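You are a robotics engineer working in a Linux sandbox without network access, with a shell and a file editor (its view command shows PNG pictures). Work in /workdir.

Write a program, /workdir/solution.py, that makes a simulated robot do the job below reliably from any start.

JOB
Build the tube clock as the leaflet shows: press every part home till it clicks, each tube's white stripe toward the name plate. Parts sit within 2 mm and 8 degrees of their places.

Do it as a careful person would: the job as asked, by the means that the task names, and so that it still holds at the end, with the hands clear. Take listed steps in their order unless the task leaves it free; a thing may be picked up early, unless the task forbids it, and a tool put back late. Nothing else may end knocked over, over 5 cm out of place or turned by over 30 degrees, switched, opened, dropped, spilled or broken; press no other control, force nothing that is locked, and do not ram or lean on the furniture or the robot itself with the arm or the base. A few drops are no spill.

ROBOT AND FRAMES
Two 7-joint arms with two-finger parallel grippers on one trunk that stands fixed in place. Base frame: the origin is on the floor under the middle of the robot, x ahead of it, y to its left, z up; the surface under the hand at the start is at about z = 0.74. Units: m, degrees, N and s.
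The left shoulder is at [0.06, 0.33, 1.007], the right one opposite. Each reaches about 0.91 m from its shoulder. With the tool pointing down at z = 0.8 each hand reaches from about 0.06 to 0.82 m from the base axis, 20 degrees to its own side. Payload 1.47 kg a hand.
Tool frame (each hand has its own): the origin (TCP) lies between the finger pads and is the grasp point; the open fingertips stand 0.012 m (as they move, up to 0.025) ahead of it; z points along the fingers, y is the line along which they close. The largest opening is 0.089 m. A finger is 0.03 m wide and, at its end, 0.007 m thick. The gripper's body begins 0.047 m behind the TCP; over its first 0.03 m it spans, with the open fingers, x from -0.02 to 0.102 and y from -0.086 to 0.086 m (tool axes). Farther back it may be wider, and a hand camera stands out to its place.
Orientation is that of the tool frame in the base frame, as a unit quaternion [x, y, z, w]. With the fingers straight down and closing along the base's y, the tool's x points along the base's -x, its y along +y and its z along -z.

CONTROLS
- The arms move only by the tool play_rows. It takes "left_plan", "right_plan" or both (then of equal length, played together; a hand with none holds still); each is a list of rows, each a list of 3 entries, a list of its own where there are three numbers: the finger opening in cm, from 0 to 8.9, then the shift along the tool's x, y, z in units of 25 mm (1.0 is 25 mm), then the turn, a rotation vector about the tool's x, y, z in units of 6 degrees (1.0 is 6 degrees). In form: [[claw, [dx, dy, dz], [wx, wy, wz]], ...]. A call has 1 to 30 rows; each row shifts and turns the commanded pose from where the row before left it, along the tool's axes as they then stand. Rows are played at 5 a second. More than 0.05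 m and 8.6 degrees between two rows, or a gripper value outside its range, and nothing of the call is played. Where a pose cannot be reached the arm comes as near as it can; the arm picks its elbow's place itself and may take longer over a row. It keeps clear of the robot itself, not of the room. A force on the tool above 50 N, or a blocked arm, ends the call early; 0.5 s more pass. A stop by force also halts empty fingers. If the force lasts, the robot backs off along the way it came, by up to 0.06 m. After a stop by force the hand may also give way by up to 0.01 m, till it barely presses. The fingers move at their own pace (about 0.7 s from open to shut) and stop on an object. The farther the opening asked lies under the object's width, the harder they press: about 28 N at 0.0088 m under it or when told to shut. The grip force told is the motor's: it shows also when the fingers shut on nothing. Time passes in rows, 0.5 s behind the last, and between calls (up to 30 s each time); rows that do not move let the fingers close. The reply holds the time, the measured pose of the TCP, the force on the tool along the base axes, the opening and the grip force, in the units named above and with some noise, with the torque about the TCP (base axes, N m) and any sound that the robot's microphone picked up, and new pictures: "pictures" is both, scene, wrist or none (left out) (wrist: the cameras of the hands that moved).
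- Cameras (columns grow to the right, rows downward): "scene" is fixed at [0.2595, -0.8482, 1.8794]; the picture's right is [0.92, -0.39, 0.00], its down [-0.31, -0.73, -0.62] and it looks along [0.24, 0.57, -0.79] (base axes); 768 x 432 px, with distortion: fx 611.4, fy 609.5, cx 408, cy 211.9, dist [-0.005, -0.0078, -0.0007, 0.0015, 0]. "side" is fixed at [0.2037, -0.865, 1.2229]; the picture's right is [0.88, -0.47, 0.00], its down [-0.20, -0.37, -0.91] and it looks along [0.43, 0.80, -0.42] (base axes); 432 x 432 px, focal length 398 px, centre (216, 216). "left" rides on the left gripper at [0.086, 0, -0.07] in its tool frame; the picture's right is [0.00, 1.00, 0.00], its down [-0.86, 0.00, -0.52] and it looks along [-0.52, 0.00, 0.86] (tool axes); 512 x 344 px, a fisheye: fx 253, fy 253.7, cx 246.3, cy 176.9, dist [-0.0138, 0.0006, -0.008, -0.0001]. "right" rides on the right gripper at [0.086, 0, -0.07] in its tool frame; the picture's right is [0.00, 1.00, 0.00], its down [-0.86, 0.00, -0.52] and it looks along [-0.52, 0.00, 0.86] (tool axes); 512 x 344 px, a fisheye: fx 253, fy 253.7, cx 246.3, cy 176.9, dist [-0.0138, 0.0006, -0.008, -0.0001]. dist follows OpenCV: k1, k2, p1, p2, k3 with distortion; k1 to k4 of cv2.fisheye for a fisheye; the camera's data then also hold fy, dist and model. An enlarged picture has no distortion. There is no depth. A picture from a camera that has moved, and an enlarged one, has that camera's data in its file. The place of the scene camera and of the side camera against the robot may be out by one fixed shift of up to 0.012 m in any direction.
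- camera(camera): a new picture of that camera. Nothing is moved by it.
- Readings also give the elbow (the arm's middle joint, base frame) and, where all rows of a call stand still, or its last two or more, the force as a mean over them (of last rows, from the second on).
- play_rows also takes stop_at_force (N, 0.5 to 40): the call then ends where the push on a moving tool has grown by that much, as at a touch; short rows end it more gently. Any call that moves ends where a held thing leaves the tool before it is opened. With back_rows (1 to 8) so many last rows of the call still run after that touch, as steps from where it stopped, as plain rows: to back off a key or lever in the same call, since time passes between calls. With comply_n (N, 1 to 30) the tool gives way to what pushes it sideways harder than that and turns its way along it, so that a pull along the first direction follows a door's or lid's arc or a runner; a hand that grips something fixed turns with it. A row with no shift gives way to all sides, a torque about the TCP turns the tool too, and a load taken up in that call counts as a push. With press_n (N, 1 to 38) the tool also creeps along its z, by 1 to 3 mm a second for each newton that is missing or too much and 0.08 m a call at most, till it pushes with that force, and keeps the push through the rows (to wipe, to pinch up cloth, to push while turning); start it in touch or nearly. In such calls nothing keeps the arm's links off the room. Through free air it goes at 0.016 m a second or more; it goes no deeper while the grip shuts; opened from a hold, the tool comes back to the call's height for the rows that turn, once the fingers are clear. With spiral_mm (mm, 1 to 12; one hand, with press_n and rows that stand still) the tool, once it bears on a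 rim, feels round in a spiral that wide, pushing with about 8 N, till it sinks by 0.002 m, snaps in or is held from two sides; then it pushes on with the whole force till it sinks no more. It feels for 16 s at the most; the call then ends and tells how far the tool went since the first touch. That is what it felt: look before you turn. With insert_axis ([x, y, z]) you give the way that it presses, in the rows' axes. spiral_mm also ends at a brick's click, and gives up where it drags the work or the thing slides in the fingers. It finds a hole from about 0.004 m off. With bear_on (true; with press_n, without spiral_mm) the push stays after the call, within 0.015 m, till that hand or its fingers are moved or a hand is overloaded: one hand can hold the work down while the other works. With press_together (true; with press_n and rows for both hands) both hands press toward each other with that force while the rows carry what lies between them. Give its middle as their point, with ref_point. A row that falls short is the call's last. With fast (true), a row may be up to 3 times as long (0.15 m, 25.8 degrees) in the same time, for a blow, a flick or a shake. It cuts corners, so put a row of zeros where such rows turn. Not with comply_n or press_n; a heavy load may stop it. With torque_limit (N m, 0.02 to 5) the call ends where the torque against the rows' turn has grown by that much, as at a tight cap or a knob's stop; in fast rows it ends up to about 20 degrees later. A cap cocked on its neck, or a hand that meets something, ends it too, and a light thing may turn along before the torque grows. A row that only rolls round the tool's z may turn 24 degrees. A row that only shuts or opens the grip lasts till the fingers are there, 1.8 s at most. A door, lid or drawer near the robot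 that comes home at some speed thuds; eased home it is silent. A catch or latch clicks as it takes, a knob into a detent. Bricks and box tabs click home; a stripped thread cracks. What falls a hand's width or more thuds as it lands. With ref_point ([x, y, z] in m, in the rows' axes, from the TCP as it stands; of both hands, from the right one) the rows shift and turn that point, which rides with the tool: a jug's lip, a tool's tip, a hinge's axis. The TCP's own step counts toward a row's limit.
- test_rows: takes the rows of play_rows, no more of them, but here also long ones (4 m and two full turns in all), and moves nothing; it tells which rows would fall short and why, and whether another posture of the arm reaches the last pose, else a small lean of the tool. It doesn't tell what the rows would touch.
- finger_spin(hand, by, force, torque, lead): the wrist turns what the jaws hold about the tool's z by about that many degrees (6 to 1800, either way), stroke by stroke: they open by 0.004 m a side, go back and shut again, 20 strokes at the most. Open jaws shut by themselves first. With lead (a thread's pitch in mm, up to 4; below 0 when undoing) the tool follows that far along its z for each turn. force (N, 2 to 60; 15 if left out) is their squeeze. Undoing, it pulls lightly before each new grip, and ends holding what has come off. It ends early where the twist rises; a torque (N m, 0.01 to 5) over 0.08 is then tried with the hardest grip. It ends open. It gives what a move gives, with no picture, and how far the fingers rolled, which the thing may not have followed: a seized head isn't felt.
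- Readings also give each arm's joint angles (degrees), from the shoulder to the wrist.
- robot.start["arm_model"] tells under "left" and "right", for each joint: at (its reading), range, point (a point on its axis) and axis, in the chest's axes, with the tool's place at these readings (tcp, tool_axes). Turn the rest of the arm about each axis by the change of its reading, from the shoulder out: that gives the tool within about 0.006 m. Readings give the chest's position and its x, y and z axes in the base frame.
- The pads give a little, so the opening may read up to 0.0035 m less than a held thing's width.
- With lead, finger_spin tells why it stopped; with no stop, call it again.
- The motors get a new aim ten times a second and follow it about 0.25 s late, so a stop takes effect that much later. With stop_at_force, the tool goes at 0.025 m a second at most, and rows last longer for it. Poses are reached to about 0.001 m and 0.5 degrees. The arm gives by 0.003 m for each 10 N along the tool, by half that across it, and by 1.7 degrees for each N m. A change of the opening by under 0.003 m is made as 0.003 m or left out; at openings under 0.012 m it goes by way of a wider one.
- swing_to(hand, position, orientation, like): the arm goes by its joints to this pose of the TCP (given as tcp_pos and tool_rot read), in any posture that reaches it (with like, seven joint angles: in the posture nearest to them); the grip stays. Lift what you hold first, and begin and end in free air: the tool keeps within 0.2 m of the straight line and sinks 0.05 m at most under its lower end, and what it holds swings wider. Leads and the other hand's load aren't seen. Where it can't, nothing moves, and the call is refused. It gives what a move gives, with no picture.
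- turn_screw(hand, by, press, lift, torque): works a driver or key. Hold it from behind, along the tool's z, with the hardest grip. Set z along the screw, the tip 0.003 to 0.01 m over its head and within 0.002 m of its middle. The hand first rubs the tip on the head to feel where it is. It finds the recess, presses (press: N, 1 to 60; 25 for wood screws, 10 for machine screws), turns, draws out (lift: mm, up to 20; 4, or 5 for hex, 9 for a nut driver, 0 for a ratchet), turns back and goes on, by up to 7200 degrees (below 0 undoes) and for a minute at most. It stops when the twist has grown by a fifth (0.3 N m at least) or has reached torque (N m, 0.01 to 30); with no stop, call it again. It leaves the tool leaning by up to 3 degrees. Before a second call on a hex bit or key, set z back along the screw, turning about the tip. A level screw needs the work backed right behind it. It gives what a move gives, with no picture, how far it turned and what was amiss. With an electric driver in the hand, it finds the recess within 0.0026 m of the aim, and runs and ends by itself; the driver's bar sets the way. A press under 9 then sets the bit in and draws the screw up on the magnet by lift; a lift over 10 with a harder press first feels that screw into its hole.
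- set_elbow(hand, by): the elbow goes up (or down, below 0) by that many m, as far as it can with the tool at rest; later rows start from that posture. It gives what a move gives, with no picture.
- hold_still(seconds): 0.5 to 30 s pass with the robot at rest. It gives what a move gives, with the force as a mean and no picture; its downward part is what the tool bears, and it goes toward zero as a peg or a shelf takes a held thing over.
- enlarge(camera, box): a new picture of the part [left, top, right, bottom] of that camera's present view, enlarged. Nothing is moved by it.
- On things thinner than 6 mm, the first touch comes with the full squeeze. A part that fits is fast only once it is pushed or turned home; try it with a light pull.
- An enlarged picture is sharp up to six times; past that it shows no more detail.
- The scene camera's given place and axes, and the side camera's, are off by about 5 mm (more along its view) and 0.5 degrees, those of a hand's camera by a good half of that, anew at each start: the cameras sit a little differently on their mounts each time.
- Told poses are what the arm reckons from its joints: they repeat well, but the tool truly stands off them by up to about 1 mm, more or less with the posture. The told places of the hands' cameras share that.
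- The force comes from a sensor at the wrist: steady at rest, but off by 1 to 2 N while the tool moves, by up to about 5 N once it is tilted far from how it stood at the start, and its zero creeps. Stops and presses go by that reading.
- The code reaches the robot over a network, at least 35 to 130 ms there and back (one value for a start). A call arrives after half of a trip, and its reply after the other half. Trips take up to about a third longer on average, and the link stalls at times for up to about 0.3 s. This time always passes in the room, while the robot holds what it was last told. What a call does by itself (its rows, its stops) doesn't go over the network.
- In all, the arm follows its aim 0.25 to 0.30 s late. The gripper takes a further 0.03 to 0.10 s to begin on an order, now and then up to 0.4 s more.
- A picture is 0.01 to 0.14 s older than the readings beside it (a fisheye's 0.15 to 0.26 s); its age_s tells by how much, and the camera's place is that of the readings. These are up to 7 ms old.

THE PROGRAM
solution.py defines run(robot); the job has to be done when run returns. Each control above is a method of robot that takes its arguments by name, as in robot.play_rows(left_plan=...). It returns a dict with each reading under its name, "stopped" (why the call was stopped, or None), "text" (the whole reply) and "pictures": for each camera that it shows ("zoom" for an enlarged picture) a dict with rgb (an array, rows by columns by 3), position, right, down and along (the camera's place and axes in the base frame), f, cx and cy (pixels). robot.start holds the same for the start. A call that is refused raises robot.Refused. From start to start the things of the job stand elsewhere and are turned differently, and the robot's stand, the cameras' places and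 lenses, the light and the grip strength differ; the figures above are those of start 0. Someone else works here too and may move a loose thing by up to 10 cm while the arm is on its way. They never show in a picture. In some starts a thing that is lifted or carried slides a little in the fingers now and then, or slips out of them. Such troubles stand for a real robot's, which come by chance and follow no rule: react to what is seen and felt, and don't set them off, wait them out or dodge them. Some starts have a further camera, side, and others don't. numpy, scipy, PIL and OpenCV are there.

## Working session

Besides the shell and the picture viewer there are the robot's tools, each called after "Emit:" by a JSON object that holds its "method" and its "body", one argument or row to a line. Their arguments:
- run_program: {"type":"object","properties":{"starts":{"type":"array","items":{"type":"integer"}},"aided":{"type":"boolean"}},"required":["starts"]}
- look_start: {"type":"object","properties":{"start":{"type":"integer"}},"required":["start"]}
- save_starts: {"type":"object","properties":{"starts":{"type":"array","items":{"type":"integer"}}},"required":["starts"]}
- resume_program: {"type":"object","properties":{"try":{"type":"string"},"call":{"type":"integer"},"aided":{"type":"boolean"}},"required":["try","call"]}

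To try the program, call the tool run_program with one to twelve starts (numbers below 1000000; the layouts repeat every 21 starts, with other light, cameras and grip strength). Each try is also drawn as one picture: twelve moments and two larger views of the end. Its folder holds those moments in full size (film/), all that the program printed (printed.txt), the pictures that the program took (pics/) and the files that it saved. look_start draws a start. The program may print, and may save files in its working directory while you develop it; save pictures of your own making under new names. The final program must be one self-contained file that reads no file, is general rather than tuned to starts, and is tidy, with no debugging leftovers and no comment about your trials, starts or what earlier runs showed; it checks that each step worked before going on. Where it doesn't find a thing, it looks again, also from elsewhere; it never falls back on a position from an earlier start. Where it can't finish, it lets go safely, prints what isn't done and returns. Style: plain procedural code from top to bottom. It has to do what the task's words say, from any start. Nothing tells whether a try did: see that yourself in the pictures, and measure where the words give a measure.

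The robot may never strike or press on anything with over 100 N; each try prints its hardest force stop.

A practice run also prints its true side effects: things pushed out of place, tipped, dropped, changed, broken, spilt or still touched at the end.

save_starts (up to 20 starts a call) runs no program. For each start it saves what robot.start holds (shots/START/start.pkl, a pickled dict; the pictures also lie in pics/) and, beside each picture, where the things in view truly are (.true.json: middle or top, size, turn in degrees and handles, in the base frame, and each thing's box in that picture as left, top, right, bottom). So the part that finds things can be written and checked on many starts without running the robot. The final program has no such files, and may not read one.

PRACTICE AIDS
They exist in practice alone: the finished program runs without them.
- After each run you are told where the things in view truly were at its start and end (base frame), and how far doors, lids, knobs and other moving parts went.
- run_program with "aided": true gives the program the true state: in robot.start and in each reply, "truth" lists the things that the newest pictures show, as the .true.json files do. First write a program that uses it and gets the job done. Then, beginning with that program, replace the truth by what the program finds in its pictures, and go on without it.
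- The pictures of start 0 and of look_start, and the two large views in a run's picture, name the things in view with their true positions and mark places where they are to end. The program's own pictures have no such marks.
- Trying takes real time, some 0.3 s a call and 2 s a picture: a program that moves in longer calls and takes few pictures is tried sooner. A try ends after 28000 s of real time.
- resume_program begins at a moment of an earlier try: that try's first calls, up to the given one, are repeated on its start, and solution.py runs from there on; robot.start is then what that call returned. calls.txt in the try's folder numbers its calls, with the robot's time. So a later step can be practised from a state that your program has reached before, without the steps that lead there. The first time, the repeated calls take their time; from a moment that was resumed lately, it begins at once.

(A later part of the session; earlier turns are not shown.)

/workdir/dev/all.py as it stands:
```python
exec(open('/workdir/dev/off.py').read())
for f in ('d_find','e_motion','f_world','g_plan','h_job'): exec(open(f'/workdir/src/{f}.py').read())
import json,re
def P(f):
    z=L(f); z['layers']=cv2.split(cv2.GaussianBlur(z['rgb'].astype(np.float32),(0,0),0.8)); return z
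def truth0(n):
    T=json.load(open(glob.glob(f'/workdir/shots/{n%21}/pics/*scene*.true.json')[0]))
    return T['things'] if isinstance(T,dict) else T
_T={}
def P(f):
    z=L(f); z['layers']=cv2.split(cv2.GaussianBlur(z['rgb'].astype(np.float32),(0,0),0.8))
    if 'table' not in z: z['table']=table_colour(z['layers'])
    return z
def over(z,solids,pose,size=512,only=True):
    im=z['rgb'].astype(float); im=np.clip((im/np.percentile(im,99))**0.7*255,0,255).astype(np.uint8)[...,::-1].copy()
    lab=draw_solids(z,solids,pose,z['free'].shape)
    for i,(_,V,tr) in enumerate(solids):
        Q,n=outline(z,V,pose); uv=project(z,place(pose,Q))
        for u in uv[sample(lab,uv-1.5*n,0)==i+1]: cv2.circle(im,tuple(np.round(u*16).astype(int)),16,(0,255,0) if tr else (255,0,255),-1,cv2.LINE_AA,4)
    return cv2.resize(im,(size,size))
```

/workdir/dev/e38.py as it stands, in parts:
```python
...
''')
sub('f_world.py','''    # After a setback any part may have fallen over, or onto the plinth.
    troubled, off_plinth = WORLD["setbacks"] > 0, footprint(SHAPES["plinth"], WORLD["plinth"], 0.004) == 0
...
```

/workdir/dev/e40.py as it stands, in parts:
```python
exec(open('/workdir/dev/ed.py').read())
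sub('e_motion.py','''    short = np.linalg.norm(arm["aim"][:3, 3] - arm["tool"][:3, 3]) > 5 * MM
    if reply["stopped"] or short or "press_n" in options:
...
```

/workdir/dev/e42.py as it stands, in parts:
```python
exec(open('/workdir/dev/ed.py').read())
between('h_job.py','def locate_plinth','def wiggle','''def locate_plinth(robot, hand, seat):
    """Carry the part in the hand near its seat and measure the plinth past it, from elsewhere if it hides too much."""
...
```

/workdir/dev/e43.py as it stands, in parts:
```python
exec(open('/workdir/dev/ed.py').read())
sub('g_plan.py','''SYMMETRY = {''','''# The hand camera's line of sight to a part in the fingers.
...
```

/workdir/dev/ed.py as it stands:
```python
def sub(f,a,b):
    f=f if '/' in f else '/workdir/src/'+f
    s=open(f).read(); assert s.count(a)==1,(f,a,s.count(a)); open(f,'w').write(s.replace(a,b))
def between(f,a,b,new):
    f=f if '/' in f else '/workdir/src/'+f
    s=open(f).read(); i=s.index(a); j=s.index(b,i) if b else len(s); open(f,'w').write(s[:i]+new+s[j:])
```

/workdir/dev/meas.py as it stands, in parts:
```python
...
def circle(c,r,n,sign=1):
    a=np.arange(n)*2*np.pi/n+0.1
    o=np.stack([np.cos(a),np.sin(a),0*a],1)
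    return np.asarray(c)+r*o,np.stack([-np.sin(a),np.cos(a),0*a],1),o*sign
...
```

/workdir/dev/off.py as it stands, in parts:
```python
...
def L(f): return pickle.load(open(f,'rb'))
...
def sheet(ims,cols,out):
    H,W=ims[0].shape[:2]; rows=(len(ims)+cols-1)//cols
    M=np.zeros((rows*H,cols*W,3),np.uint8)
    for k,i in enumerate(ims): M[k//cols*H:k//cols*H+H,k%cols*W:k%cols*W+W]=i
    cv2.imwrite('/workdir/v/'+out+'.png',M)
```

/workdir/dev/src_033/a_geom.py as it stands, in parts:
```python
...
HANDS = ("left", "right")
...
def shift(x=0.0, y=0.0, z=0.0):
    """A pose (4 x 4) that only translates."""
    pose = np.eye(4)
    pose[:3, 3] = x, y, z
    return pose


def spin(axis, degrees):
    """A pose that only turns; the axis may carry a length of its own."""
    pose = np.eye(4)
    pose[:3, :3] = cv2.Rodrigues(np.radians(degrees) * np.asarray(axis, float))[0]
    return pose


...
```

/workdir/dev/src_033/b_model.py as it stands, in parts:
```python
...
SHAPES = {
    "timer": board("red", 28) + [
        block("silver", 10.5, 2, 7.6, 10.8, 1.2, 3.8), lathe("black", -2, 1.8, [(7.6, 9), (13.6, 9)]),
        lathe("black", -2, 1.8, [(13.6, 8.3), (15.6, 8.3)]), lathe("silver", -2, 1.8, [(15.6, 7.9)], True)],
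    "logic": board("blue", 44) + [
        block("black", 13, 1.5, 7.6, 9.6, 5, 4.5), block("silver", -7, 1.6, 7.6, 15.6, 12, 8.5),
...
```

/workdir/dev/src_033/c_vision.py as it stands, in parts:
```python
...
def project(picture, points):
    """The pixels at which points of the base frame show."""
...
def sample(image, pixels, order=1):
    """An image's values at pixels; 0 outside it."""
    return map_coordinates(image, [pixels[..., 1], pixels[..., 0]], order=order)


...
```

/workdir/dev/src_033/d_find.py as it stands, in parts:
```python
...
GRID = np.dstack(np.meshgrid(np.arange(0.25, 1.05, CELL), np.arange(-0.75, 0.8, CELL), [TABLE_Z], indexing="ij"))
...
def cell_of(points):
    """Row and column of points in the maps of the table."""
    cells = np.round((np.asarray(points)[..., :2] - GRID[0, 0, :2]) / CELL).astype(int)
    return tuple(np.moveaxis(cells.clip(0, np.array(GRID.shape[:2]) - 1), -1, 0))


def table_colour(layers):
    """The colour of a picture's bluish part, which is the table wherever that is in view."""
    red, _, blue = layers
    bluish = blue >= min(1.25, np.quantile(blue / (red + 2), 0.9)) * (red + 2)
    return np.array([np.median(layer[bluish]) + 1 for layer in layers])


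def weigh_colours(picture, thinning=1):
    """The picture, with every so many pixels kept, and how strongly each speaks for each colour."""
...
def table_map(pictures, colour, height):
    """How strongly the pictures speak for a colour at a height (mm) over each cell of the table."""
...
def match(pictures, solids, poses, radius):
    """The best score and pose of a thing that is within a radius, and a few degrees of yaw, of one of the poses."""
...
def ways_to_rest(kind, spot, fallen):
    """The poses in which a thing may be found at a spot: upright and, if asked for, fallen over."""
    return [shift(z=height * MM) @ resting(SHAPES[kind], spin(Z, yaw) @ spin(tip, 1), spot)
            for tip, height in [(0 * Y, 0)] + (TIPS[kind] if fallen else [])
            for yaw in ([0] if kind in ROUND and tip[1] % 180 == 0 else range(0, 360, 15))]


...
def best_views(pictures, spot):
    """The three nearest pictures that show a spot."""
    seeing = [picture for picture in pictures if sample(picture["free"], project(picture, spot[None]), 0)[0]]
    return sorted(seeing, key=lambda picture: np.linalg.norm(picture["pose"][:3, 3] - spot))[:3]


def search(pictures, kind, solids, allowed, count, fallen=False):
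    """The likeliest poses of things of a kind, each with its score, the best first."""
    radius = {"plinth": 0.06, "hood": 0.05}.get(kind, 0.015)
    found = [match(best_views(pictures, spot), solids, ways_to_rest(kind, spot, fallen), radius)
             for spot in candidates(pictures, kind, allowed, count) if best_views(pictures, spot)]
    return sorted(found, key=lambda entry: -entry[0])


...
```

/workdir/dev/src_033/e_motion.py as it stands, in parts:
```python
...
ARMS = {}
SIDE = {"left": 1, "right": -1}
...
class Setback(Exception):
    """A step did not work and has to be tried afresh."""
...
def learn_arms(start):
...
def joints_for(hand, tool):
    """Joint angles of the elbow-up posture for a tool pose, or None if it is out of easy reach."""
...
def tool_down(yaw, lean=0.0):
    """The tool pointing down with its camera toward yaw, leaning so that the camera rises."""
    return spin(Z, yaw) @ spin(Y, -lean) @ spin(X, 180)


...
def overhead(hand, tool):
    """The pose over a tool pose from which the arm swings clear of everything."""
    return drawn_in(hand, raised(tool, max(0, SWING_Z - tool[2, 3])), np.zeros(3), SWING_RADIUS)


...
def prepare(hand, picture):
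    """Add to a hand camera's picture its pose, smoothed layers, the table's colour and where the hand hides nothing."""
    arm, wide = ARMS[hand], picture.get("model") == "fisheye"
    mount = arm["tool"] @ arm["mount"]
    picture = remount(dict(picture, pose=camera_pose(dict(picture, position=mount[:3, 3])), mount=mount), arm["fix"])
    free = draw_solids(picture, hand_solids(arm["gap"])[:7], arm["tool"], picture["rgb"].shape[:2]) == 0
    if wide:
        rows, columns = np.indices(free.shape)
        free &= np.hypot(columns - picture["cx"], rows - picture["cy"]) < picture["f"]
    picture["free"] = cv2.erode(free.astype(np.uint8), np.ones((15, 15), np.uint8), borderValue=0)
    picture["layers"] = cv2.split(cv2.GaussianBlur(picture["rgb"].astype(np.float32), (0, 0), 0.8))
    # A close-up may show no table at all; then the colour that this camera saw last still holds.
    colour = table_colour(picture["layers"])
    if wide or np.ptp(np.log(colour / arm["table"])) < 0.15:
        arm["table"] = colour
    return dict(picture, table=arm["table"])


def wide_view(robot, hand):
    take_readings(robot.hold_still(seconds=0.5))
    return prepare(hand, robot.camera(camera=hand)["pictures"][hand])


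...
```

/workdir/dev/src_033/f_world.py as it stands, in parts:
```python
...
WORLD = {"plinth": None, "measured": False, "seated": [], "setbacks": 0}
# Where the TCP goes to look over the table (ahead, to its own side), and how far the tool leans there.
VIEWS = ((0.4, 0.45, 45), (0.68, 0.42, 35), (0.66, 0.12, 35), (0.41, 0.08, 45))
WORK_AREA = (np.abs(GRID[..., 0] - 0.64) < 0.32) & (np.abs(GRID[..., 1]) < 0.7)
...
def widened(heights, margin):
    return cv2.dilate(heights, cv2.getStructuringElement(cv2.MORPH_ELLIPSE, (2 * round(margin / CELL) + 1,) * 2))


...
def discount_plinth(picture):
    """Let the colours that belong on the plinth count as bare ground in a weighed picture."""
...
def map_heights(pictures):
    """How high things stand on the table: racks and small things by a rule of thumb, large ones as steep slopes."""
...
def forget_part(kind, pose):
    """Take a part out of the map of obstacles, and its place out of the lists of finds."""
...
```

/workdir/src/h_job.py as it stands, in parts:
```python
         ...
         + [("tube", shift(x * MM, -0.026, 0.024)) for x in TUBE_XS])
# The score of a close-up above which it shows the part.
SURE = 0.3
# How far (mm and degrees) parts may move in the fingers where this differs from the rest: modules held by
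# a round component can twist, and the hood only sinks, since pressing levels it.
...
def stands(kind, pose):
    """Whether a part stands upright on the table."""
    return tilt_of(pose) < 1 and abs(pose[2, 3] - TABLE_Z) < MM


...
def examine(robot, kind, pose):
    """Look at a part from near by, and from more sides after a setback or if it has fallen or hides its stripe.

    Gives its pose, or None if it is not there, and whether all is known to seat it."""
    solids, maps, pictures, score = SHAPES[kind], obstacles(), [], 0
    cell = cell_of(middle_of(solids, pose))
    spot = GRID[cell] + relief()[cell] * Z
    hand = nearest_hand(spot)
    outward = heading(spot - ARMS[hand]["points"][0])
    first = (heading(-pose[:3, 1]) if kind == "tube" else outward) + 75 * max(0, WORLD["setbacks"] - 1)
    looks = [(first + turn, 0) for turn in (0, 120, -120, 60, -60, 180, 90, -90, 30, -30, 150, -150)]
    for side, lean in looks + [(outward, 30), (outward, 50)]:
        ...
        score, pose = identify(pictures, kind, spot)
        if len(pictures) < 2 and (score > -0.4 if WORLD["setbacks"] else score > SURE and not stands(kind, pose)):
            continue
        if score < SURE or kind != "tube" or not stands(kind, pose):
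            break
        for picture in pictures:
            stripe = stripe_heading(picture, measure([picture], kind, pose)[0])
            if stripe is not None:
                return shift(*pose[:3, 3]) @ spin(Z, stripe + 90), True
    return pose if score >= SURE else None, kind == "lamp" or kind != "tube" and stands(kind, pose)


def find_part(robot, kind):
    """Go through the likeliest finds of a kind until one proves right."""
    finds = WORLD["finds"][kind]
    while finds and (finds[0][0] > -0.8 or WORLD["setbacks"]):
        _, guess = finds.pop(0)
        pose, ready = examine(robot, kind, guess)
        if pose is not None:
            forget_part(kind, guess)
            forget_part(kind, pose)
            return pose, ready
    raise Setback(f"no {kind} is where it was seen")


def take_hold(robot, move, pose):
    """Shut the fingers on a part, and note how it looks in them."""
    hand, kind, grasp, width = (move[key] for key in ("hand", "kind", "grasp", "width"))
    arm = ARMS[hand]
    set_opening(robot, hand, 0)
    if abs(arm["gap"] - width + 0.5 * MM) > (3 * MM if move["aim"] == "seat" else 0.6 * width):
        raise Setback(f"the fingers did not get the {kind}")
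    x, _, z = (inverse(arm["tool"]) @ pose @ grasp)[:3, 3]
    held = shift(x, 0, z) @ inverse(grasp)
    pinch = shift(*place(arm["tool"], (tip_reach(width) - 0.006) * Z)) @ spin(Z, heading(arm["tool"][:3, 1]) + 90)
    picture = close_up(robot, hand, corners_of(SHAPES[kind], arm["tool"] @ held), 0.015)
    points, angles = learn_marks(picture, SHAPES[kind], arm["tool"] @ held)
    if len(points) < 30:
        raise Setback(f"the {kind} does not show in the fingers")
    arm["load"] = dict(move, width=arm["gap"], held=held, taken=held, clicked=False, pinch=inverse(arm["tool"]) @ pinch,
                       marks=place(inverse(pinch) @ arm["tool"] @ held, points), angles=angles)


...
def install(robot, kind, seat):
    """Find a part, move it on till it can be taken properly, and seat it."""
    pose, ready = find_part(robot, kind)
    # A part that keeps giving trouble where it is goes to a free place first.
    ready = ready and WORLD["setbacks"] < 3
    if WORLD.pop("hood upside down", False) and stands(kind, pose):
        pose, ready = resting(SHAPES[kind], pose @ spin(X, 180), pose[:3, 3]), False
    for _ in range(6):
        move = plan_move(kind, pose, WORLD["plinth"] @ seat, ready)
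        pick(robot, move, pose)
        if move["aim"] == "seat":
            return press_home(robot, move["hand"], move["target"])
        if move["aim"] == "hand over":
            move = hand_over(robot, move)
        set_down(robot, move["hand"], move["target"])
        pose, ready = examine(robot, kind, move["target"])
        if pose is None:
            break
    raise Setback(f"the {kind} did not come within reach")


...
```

```bash
cd /workdir; grep -h "search buzz\|=====\|!!!!\|ident\|PLAN\|PUSH" runs/036_start125/log.txt | awk '$1>510 && $1<700' | cut -c1-200; cat > dev/q4.py <<'EOF'
exec(open('/workdir/dev/all.py').read())
d='/workdir/runs/036_start125'
ims=[]
for n in (29,27,31,43):
    z=P(glob.glob(d+'/%03d_*'%n)[0]); print(n,z['table'],table_colour(z['layers']))
    ims.append(cv2.resize(z['rgb'][...,::-1],(400,400)))
sheet(ims,4,'a')
EOF
python3 dev/q4.py; ls runs/036_start125 | sed -n 44,64p | tr '\n' ' '
```

```text
 515.6  search buzzer -0.06(0.558,-0.244 t180) -0.19(0.674,0.176 t180) -0.29(0.649,0.041) -0.35(0.674,-0.357 t180) -0.37(0.774,0.223 t180) -0.95(0.638,-0.099 t180)
 515.6 ===== buzzer 0.066
 554.1   ident -1.38 #59 [ 555.81 -244.04  740.  ] yaw 125 tilt 0
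 564.6   ident 0.61 #60 [676.57 190.93 757.3 ] yaw 53 tilt 180
 574.4   ident 0.17 #61 [677.15 170.88 760.12] yaw -144 tilt 158
 591.4   ident 1.20 #62 [647.39  40.51 740.  ] yaw 106 tilt 0
 602.2   ident 1.12 #63 [647.43  40.37 740.  ] yaw 103 tilt 0
 602.2  PLAN buzzer left slant 0 w16 seat grasp [-0.    2.   33.93] 0.3s
 648.6   PUSH buzzer l  8:5.3(0.9,-0.4) 16:4.9(0.4,-0.2) w16:-0.1(0.4,-0.3)snap 2:-0.1(0.3,-0.4)
 651.4 ===== power 0.03
 663.9   ident 1.40 #68 [771.87 213.61 740.  ] yaw -87 tilt 0
 663.9  PLAN power left slant 10 w17 seat grasp [ 2.02  1.5  36.44] 0.4s
29 [51.49 65.67 89.59] [101.94 127.97 149.53]
27 [121.3  151.55 176.26] [121.3  151.55 176.26]
31 [121.56 152.38 177.34] [121.56 152.38 177.34]
43 [110.66 139.46 161.65] [110.66 139.46 161.65]
044_pick_buzzer.pkl 045_wide.pkl 046_wide.pkl 047_wide.pkl 048_wide.pkl 049_wide.pkl 050_wide.pkl 051_wide.pkl 052_wide.pkl 053_calibr_buzzer.pkl 054_calibr_buzzer.pkl 055_calibr_buzzer.pkl 056_calibr_buzzer.pkl 057_calibr_buzzer.pkl 058_calibr_buzzer.pkl 059_examin_buzzer.pkl 060_examin_buzzer.pkl 061_examin_buzzer.pkl 062_examin_buzzer.pkl 063_examin_buzzer.pkl 064_pick_buzzer.pkl 
```

View /workdir/v/a.png

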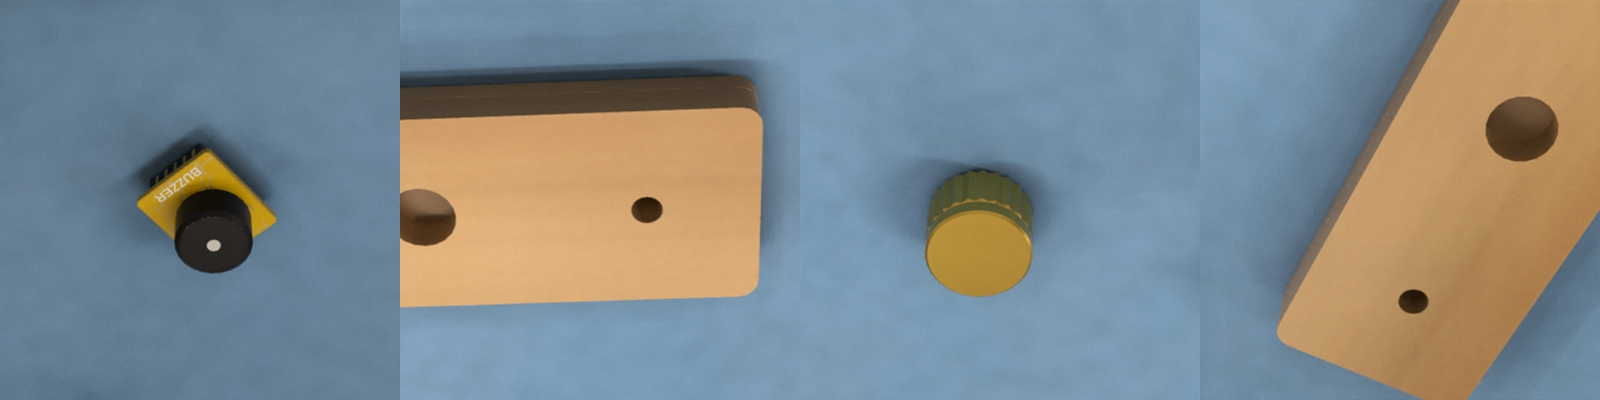

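```bash
cd /workdir; cat > dev/q5.py <<'EOF'
exec(open('/workdir/dev/all.py').read())
rows=[]
for d in sorted(glob.glob('/workdir/runs/03[456]_start*')):
    wide={}; bad=0; worst=0; br=[]
    for f in sorted(glob.glob(d+'/*.pkl')):
        if not re.search('wide|examin|pick_',f): continue
        z=L(f); key=round(float(z['mount'][1,3]>0)) 
        if 'wide' in f:
            n=int(f.split('/')[-1][:3]); wide.setdefault('all',[]).append(z['table']); continue
        lay=cv2.split(z['rgb'][::3,::3].astype(np.float32)); c=table_colour(lay)
        last=[wide['all'][-5],wide['all'][-1]]
        e=min(np.ptp(np.log(c/w)) for w in last); worst=max(worst,e)
        br.append(min((np.log(c/w)[1] for w in last),key=abs))
        bad+=np.abs(np.log(c/z['table'])).max()>0.1
    print(d.split('/')[-1],'wrong table',bad,'worst hue %.3f'%worst,'brightness %.2f..%.2f'%(min(br),max(br)),flush=True)
EOF
timeout 560 python3 dev/q5.py
```

```text
034_start100 wrong table 0 worst hue 0.029 brightness -0.27..0.20
034_start103 wrong table 0 worst hue 0.023 brightness -0.13..0.19
034_start104 wrong table 0 worst hue 0.036 brightness -0.17..0.25
034_start20 wrong table 0 worst hue 0.045 brightness -0.20..0.09
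034_start92 wrong table 0 worst hue 0.054 brightness -0.08..0.26
034_start93 wrong table 0 worst hue 0.028 brightness -0.01..0.26
034_start94 wrong table 0 worst hue 0.028 brightness -0.18..0.06
034_start95 wrong table 0 worst hue 0.025 brightness -0.20..0.17
034_start96 wrong table 0 worst hue 0.032 brightness -0.14..0.29
034_start97 wrong table 0 worst hue 0.035 brightness -0.18..0.15
034_start98 wrong table 0 worst hue 0.033 brightness -0.06..0.15
034_start99 wrong table 1 worst hue 0.343 brightness -0.59..0.24
035_start105 wrong table 0 worst hue 0.020 brightness -0.15..0.20
035_start106 wrong table 0 worst hue 0.035 brightness -0.12..0.25
035_start107 wrong table 0 worst hue 0.033 brightness -0.07..0.18
035_start108 wrong table 0 worst hue 0.030 brightness -0.22..0.11
035_start109 wrong table 0 worst hue 0.020 brightness -0.14..0.18
035_start110 wrong table 0 worst hue 0.034 brightness -0.12..0.22
035_start111 wrong table 0 worst hue 0.029 brightness -0.20..0.28
035_start112 wrong table 0 worst hue 0.027 brightness -0.12..0.23
035_start113 wrong table 0 worst hue 0.029 brightness -0.19..0.15
035_start114 wrong table 0 worst hue 0.027 brightness -0.16..0.13
035_start115 wrong table 0 worst hue 0.020 brightness -0.17..0.20
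035_start92 wrong table 0 worst hue 0.060 brightness -0.17..0.30
036_start115 wrong table 0 worst hue 0.019 brightness -0.16..0.13
036_start116 wrong table 0 worst hue 0.023 brightness -0.18..0.11
036_start117 wrong table 0 worst hue 0.027 brightness -0.20..0.20
036_start118 wrong table 0 worst hue 0.040 brightness -0.15..0.19
036_start119 wrong table 0 worst hue 0.055 brightness -0.27..0.28
036_start120 wrong table 0 worst hue 0.028 brightness -0.19..0.25
036_start121 wrong table 0 worst hue 0.038 brightness -0.19..0.19
036_start122 wrong table 0 worst hue 0.032 brightness -0.17..0.11
036_start123 wrong table 0 worst hue 0.031 brightness -0.22..0.18
036_start124 wrong table 0 worst hue 0.034 brightness -0.07..0.27
036_start125 wrong table 2 worst hue 0.042 brightness -0.19..0.22
036_start126 wrong table 0 worst hue 0.033 brightness -0.19..0.19
```

```bash
cd /workdir; cat > dev/q6.py <<'EOF'
exec(open('/workdir/dev/all.py').read())
d='/workdir/runs/036_start121'
learn_arms(pickle.load(open('/workdir/shots/16/start.pkl','rb')))
z=L(glob.glob(d+'/056_*')[0]); WORLD.update(plinth=z['plinth'],seated=[],setbacks=0)
ws=sorted(glob.glob(d+'/*wide.pkl'))[:8]
pics=[weigh_colours(P(f)) for f in ws]
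map_heights(pics)
spot=np.array([0.395,-0.28,0.74]); c=cell_of(spot); print('fixed',WORLD['fixed'][c],widened(WORLD['fixed'].astype(np.float32),0.014)[c])
ims=[]
for p in pics[4:]:
    im=p['rgb'][...,::-1].copy(); u=project(p,spot[None])[0]; cv2.circle(im,tuple(u.astype(int)),20,(0,255,0),1); ims.append(im)
def show(m): 
    m=np.clip(m,0,1); im=cv2.cvtColor((m*255).astype(np.uint8),cv2.COLOR_GRAY2BGR)[::-1,::-1].copy(); cv2.circle(im,(int(775-1-c[1]),int(400-1-c[0])),12,(0,255,0),1); return cv2.resize(im[100:,260:],(512,344))
ims+=[show(WORLD['fixed']/0.05),show((table_map(pics,'table',8)+2)/3)]
sheet(ims,2,'a')
pics=[discount_plinth(p) for p in pics]
print(match(best_views(pics,spot),SHAPES['knob'],ways_to_rest('knob',spot,False),0.015)[0])
EOF
python3 dev/q6.py
```

```text
fixed 0.0 0.0
-0.5205265311589237
```

View /workdir/v/a.png

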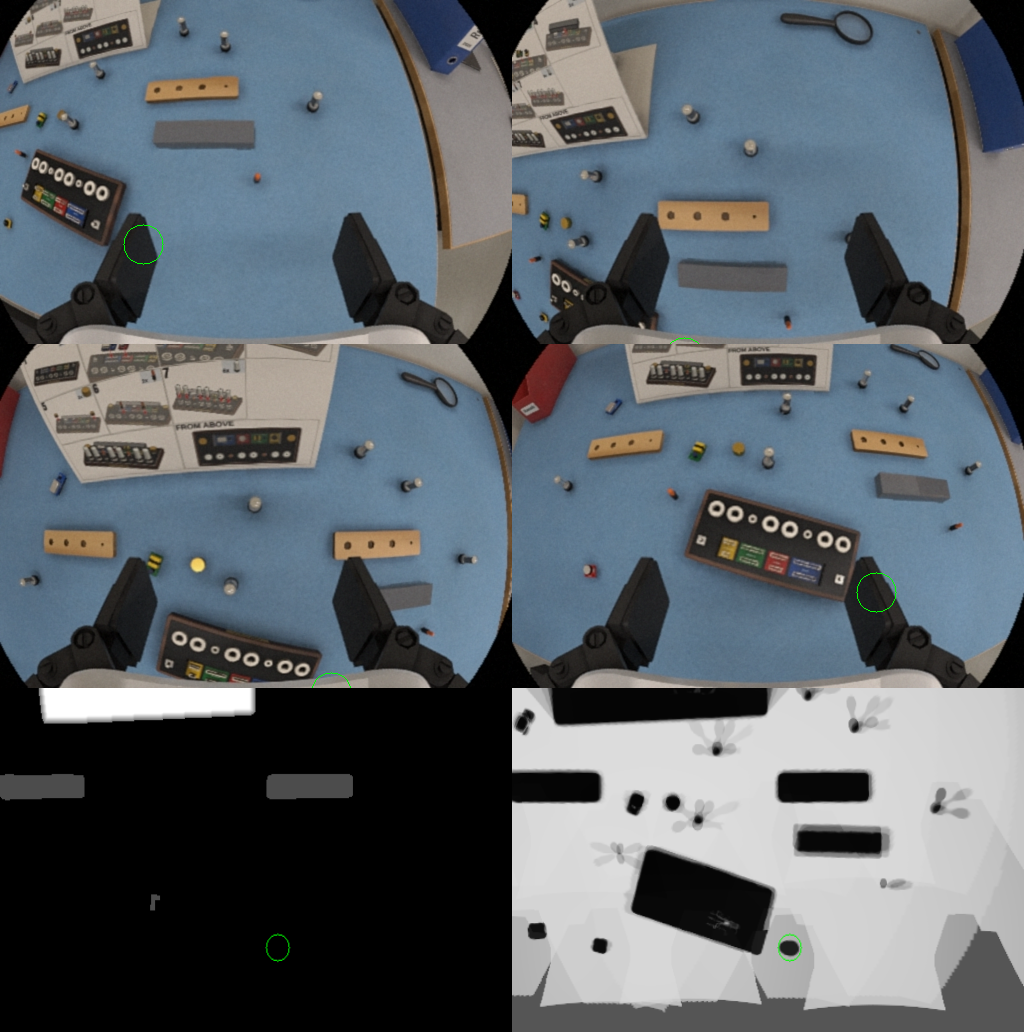

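```bash
cd /workdir; cat > dev/q7.py <<'EOF'
exec(open('/workdir/dev/all.py').read())
d='/workdir/runs/036_start121'
learn_arms(pickle.load(open('/workdir/shots/16/start.pkl','rb')))
z=L(sorted(glob.glob(d+'/*wide.pkl'))[0])
mount=ARMS['left']['mount']
def cover(views,aslant=0):
    best=np.full(GRID.shape[:2],9.); cnt=np.zeros(GRID.shape[:2])
    for hand in HANDS:
        for ahead,aside,lean in views:
            tool=shift(ahead,(aside+0.07*aslant)*SIDE[hand],1.03)@tool_down(-15*aslant*SIDE[hand],lean)
            if joints_for(hand,tool) is None or joints_for(hand,overhead(hand,tool)) is None: print('unreachable',hand,ahead,aside,aslant)
            p=dict(z,pose=tool@mount); free=cv2.erode(z['free'],np.ones((9,9),np.uint8))
            s=sample(free,project(p,GRID+0.01*Z),0)>0
            dist=np.linalg.norm(GRID-p['pose'][:3,3],axis=-1)
            best=np.where(s,np.minimum(best,dist),best); cnt+=s&(dist<0.6)
    im=cv2.applyColorMap(np.uint8(np.clip((best-0.3)/0.4,0,1)*255),cv2.COLORMAP_JET)
    cv2.drawContours(im,cv2.findContours(WORK_AREA.astype(np.uint8),0,1)[0],-1,(255,255,255),1)
    for n in range(21):
        try: T=truth0(n)
        except Exception: continue
        for t in T:
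            if 'centre' in t: cv2.circle(im,tuple(int(v) for v in cell_of(np.array(t['centre']))[::-1]),2,(0,0,0),-1)
    return im[::-1,::-1]
V5=((0.4,0.47,45),(0.68,0.42,35),(0.66,0.12,35),(0.4,0.28,45),(0.41,0.08,45))
V6=((0.38,0.5,45),(0.68,0.42,35),(0.66,0.12,35),(0.41,0.08,45),(0.38,0.29,35))
cv2.imwrite('v/a.png',np.vstack([cover(VIEWS),cover(V5),cover(V6)]))
for a in 1,-1: cover(V5,a); cover(V6,a)
EOF
python3 dev/q7.py
```

```text
unreachable left 0.38 0.5 -1
unreachable right 0.38 0.5 -1
```

View /workdir/v/a.png

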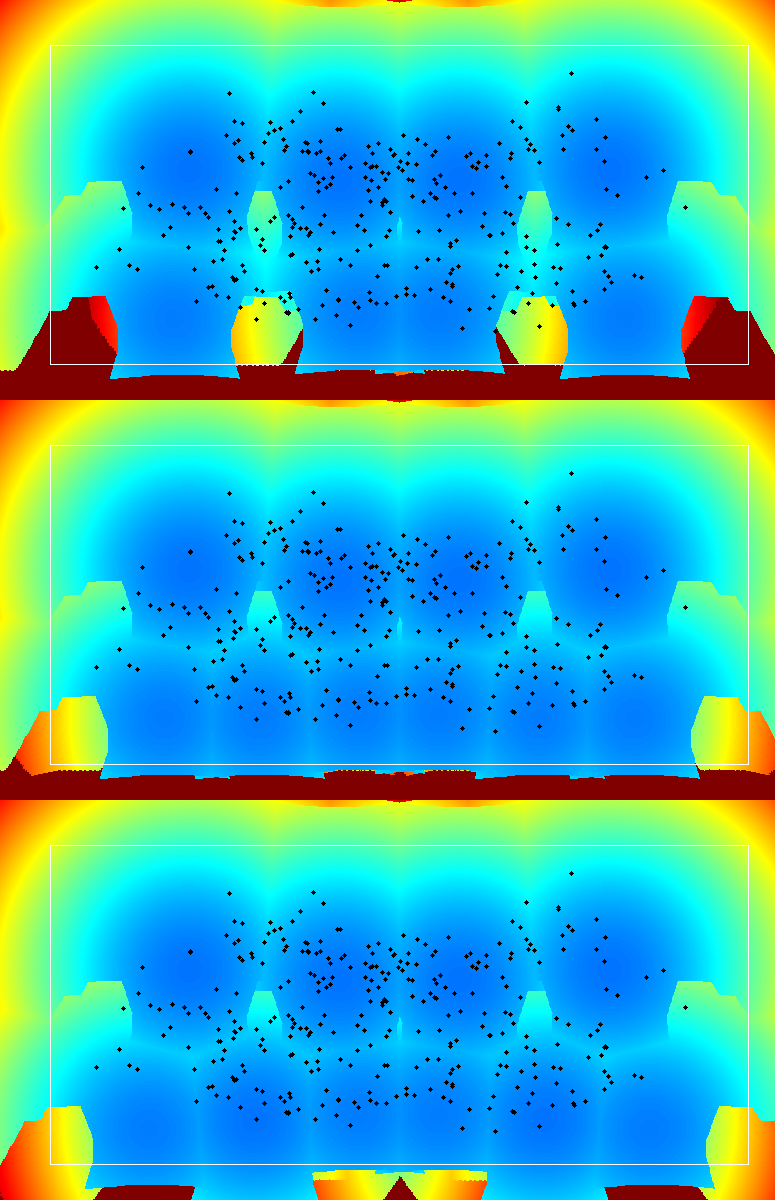

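```bash
cd /workdir; cat > dev/q8.py <<'EOF'
exec(open('/workdir/dev/all.py').read())
V5=((0.41,0.47,45),(0.68,0.42,35),(0.66,0.12,35),(0.41,0.08,45),(0.41,0.28,40))
M={}
for f in sorted(glob.glob('/workdir/shots/*/start.pkl')):
    s=pickle.load(open(f,'rb')); learn_arms(s)
    for hand in HANDS:
        for aslant in 0,1,-1:
            for v in V5+((0.4,0.45,45),(0.4,0.28,45),(0.4,0.47,45)):
                ahead,aside,lean=v
                tool=shift(ahead,(aside+0.07*aslant)*SIDE[hand],1.03)@tool_down(-15*aslant*SIDE[hand],lean)
                m=1e9
                for t in tool,overhead(hand,tool):
                    j=joints_for(hand,t); R=ARMS[hand]['range']
                    m=min(m,-1 if j is None else np.min(np.minimum(j-R[:,0],R[:,1]-j))-10)
                M.setdefault((v,aslant),[]).append(m)
for k,v in M.items(): print(k,'min margin %.1f'%min(v),'unreachable',sum(x<0 for x in v),len(v))
EOF
python3 dev/q8.py; grep -h "ident" runs/032_start*/log.txt | awk '$NF>5{print $3}' | sort -n | awk '{a[NR]=$1} END{for(i=1;i<=10;i++) printf "%s ",a[int(NR*i/10)]; print NR}'; grep -h -B1 " PLAN" runs/032_start*/log.txt | grep ident | awk '$NF>5{print $3}' | sort -n | tr '\n' ' '
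```

```text
((0.41, 0.47, 45), 0) min margin 9.5 unreachable 0 40
((0.68, 0.42, 35), 0) min margin 58.6 unreachable 0 40
((0.66, 0.12, 35), 0) min margin 63.2 unreachable 0 40
((0.41, 0.08, 45), 0) min margin 23.8 unreachable 0 40
((0.41, 0.28, 40), 0) min margin 5.9 unreachable 0 40
((0.4, 0.45, 45), 0) min margin 6.2 unreachable 0 40
((0.4, 0.28, 45), 0) min margin 0.6 unreachable 0 40
((0.4, 0.47, 45), 0) min margin 8.4 unreachable 0 40
((0.41, 0.47, 45), 1) min margin 25.5 unreachable 0 40
((0.68, 0.42, 35), 1) min margin 67.7 unreachable 0 40
((0.66, 0.12, 35), 1) min margin 55.6 unreachable 0 40
((0.41, 0.08, 45), 1) min margin 8.4 unreachable 0 40
((0.41, 0.28, 40), 1) min margin 7.9 unreachable 0 40
((0.4, 0.45, 45), 1) min margin 21.8 unreachable 0 40
((0.4, 0.28, 45), 1) min margin 3.2 unreachable 0 40
((0.4, 0.47, 45), 1) min margin 24.6 unreachable 0 40
((0.41, 0.47, 45), -1) min margin 1.5 unreachable 0 40
((0.68, 0.42, 35), -1) min margin 58.0 unreachable 0 40
((0.66, 0.12, 35), -1) min margin 72.5 unreachable 0 40
((0.41, 0.08, 45), -1) min margin 42.8 unreachable 0 40
((0.41, 0.28, 40), -1) min margin 16.3 unreachable 0 40
((0.4, 0.45, 45), -1) min margin 0.2 unreachable 0 40
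((0.4, 0.28, 45), -1) min margin 12.8 unreachable 0 40
((0.4, 0.47, 45), -1) min margin 0.3 unreachable 0 40
-0.47 -0.16 0.04 0.16 0.40 0.62 0.85 1.01 1.15 1.58 383
0.32 0.32 0.35 0.35 0.42 0.45 0.47 0.48 0.48 0.49 0.50 0.50 0.50 0.51 0.52 0.56 0.57 0.57 0.58 0.58 0.59 0.61 0.61 0.62 0.63 0.68 0.68 0.68 0.68 0.69 0.69 0.71 0.72 0.73 0.79 0.80 0.80 0.84 0.85 0.87 0.89 0.89 0.89 0.90 0.90 0.92 0.92 0.93 0.93 0.93 0.93 0.94 0.94 0.95 0.96 0.96 0.98 0.98 0.98 0.99 1.00 1.00 1.01 1.01 1.01 1.01 1.02 1.02 1.03 1.04 1.04 1.06 1.07 1.07 1.07 1.07 1.08 1.08 1.09 1.09 1.09 1.09 1.09 1.10 1.10 1.10 1.11 1.12 1.13 1.14 1.14 1.15 1.15 1.16 1.19 1.21 1.21 1.22 1.22 1.23 1.26 1.26 1.33 1.34 1.35 1.35 1.35 1.36 1.36 1.39 1.42 1.44 1.46 1.47 1.49 
```

```bash
cd /workdir; cat > dev/e44.py <<'EOF'
exec(open('/workdir/dev/ed.py').read())
sub('f_world.py','VIEWS = ((0.4, 0.45, 45), (0.68, 0.42, 35), (0.66, 0.12, 35), (0.41, 0.08, 45))','VIEWS = ((0.42, 0.47, 45), (0.68, 0.42, 35), (0.66, 0.12, 35), (0.41, 0.08, 45), (0.41, 0.28, 40))')
between('e_motion.py','    # A close-up may show no table at all','def wide_view','''    colour = table_colour(picture["layers"])
    if wide:
        arm["table"] = colour
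    # A close-up may show no table at all; then the colour from this camera's last wide view holds.
    return dict(picture, table=colour if np.ptp(np.log(colour / arm["table"])) < 0.12 else arm["table"])


''')
sub('h_job.py','''# The score of a close-up above which it shows the part.
SURE = 0.3
''','''# The scores of a close-up above which it shows the part, and above which no other find need be looked at.
SURE, CERTAIN = 0.3, 0.7
''')
sub('h_job.py','''    Gives its pose, or None if it is not there, and whether all is known to seat it."""''','''    Gives the score, its pose and whether all is known to seat it."""''')
sub('h_job.py','''                return shift(*pose[:3, 3]) @ spin(Z, stripe + 90), True
    return pose if score >= SURE else None, kind == "lamp" or kind != "tube" and stands(kind, pose)
''','''                return score, shift(*pose[:3, 3]) @ spin(Z, stripe + 90), True
    return score, pose, kind == "lamp" or kind != "tube" and stands(kind, pose)
''')
between('h_job.py','def find_part','def take_hold','''def find_part(robot, kind):
    """Examine the likeliest finds of a kind until one is beyond doubt. Gives the best, and whether it can be seated."""
    finds, best, found = WORLD["finds"][kind], SURE, None
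    for number, (hint, guess) in enumerate(finds):
        if best < CERTAIN and (hint > -0.8 or WORLD["setbacks"]):
            score, pose, ready = examine(robot, kind, guess)
            if score > best:
                best, found = score, (guess, pose, ready)
            elif score < SURE:
                finds[number] = -np.inf, guess
    if not found:
        raise Setback(f"no {kind} is where it was seen")
    guess, pose, ready = found
    forget_part(kind, guess)
    forget_part(kind, pose)
    return pose, ready


''')
sub('h_job.py','''        pose, ready = examine(robot, kind, move["target"])
        if pose is None:
''','''        score, pose, ready = examine(robot, kind, move["target"])
        if score < SURE:
''')
EOF
python3 dev/e44.py; awk 'length>120{print FILENAME": "FNR}' src/*.py; ls shots; cat > dev/q9.py <<'EOF'
exec(open('/workdir/dev/all.py').read())
import sys
KIND={'clock plinth':'plinth','logic module':'logic','timer module':'timer','power module':'power','buzzer module':'buzzer','smoked hood':'hood','brass knob':'knob','dot lamp':'lamp','glow tube':'tube'}
S={}; I={}
for d in sorted(glob.glob('/workdir/runs/%s_start*'%sys.argv[1])):
    n=int(d.split('start')[1])
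    try: T=truth0(n)
    except Exception: continue
    seen=set(); lines=open(d+'/log.txt').read().split('\n')
    for i,l in enumerate(lines):
        m=re.match(r'\s*[\d.]+\s+search (\w+) (.*)',l)
        if m and m[1] not in seen:
            seen.add(m[1]); F=[tuple(map(float,f)) for f in re.findall(r'(-?[\d.]+)\((-?[\d.]+),(-?[\d.]+)',m[2])]
            for t in T:
                if KIND.get(t['name'])==m[1]:
                    c=[f[0] for f in F if np.hypot(f[1]-t['centre'][0],f[2]-t['centre'][1])<0.03]
                    S.setdefault(m[1],[]).append((max(c) if c else -9,n))
        if ' PLAN ' in l:
            k=l.split()[2]; p=[x for x in lines[max(0,i-3):i] if 'ident' in x]
            if p: I.setdefault(k,[]).append((float(p[-1].split()[2]),n))
for k,v in S.items(): print(k,'median %.2f'%np.median([x[0] for x in v]),sorted(v)[:5],'| close',sorted(I.get(k,[]))[:4])
EOF
python3 dev/q9.py '03[456]'
```

```text
0
1
10
11
12
13
14
15
16
17
18
19
2
3
4
5
6
7
8
9
plinth median 0.61 [(0.3, 108), (0.32, 114), (0.35, 99), (0.36, 97), (0.36, 98)] | close []
timer median 0.19 [(-0.25, 122), (-0.12, 118), (-0.1, 108), (-0.06, 93), (-0.06, 114)] | close [(0.99, 95), (0.99, 97), (1.01, 98), (1.01, 112)]
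logic median 0.62 [(-0.16, 122), (0.42, 116), (0.46, 114), (0.48, 94), (0.5, 106)] | close [(1.07, 116), (1.08, 95), (1.09, 108), (1.12, 120)]
buzzer median -0.32 [(-0.66, 121), (-0.57, 109), (-0.55, 96), (-0.51, 99), (-0.46, 122)] | close [(0.96, 100), (1.05, 122), (1.05, 123), (1.14, 106)]
power median 0.29 [(0.06, 114), (0.08, 99), (0.09, 122), (0.14, 106), (0.16, 92)] | close [(1.13, 126), (1.15, 106), (1.17, 124), (1.18, 114)]
hood median 1.27 [(0.68, 106), (0.72, 115), (0.75, 115), (0.78, 94), (0.79, 120)] | close [(0.91, 121), (1.12, 112), (1.15, 100), (1.18, 124)]
knob median 0.90 [(-9, 121), (-0.15, 103), (0.56, 119), (0.6, 116), (0.61, 103)] | close [(0.82, 121), (1.57, 111), (1.58, 92), (1.58, 94)]
lamp median -0.08 [(-0.54, 96), (-0.46, 122), (-0.42, 116), (-0.37, 108), (-0.36, 92)] | close [(0.56, 123), (1.0, 122), (1.04, 126), (1.16, 99)]
tube median 0.83 [(0.21, 109), (0.37, 116), (0.4, 96), (0.4, 116), (0.42, 119)] | close [(0.6, 92), (0.65, 122), (0.8, 92), (0.8, 119)]
```

```bash
cd /workdir; ls; ls dev | head -100; wc -l src/*; cat dev/build.sh
```

```text
__pycache__
dev
pics
runs
shots
solution.py
src
start0
v
a1.py
all.py
b1.py
build.sh
c1.py
col.pkl
col.py
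dl.sh
drop.py
ds.py
e0.pkl
e30.py
e31.py
e32.py
e33.py
e34.py
e35.py
e36.py
e37.py
e38.py
e39.py
e40.py
e41.py
e42.py
e43.py
e44.py
ed.py
embed.py
exp1.py
exp2.py
exp3.py
exp4.py
exp5.py
exp6.py
fits.pkl
g1.py
g2.py
g3.py
h1.py
h2.py
h3.py
h4.py
hold.py
i1.py
judge.py
k2.py
k3.py
k4.py
kin.py
lg.sh
lib0.py
log.py
m1.py
meas.py
mont.py
mounts.pkl
o1.py
o2.py
o3.py
o4.py
off.py
p1.py
p2.py
p2p.py
pairs.pkl
pairs.py
q1.py
q2.py
q3.py
q4.py
q5.py
q6.py
q7.py
q8.py
q9.py
r1.py
s1.py
s2.py
s3.py
s4.py
skip.py
solution_033.py
sq.py
src_023
src_024
src_027
src_030
src_032
src_033
state.py
sum.sh
sum2.sh
t1.py
t2.py
t3.py
t4.py
t5.py
t6.py
t7.py
t8.py
   74 src/a_geom.py
   71 src/b_model.py
  170 src/c_vision.py
  223 src/d_find.py
  225 src/e_motion.py
  156 src/f_world.py
  259 src/g_plan.py
  377 src/h_job.py
 1555 total
#!/bin/bash
cd /workdir; cat src/[a-h]_*.py > solution.py; for f in "$@"; do cat dev/$f.py >> solution.py; done; python3 -c "import ast;ast.parse(open('/workdir/solution.py').read())" && python3 -m pyflakes solution.py 2>/dev/null | grep -v "redefinition"; wc -l solution.py
```

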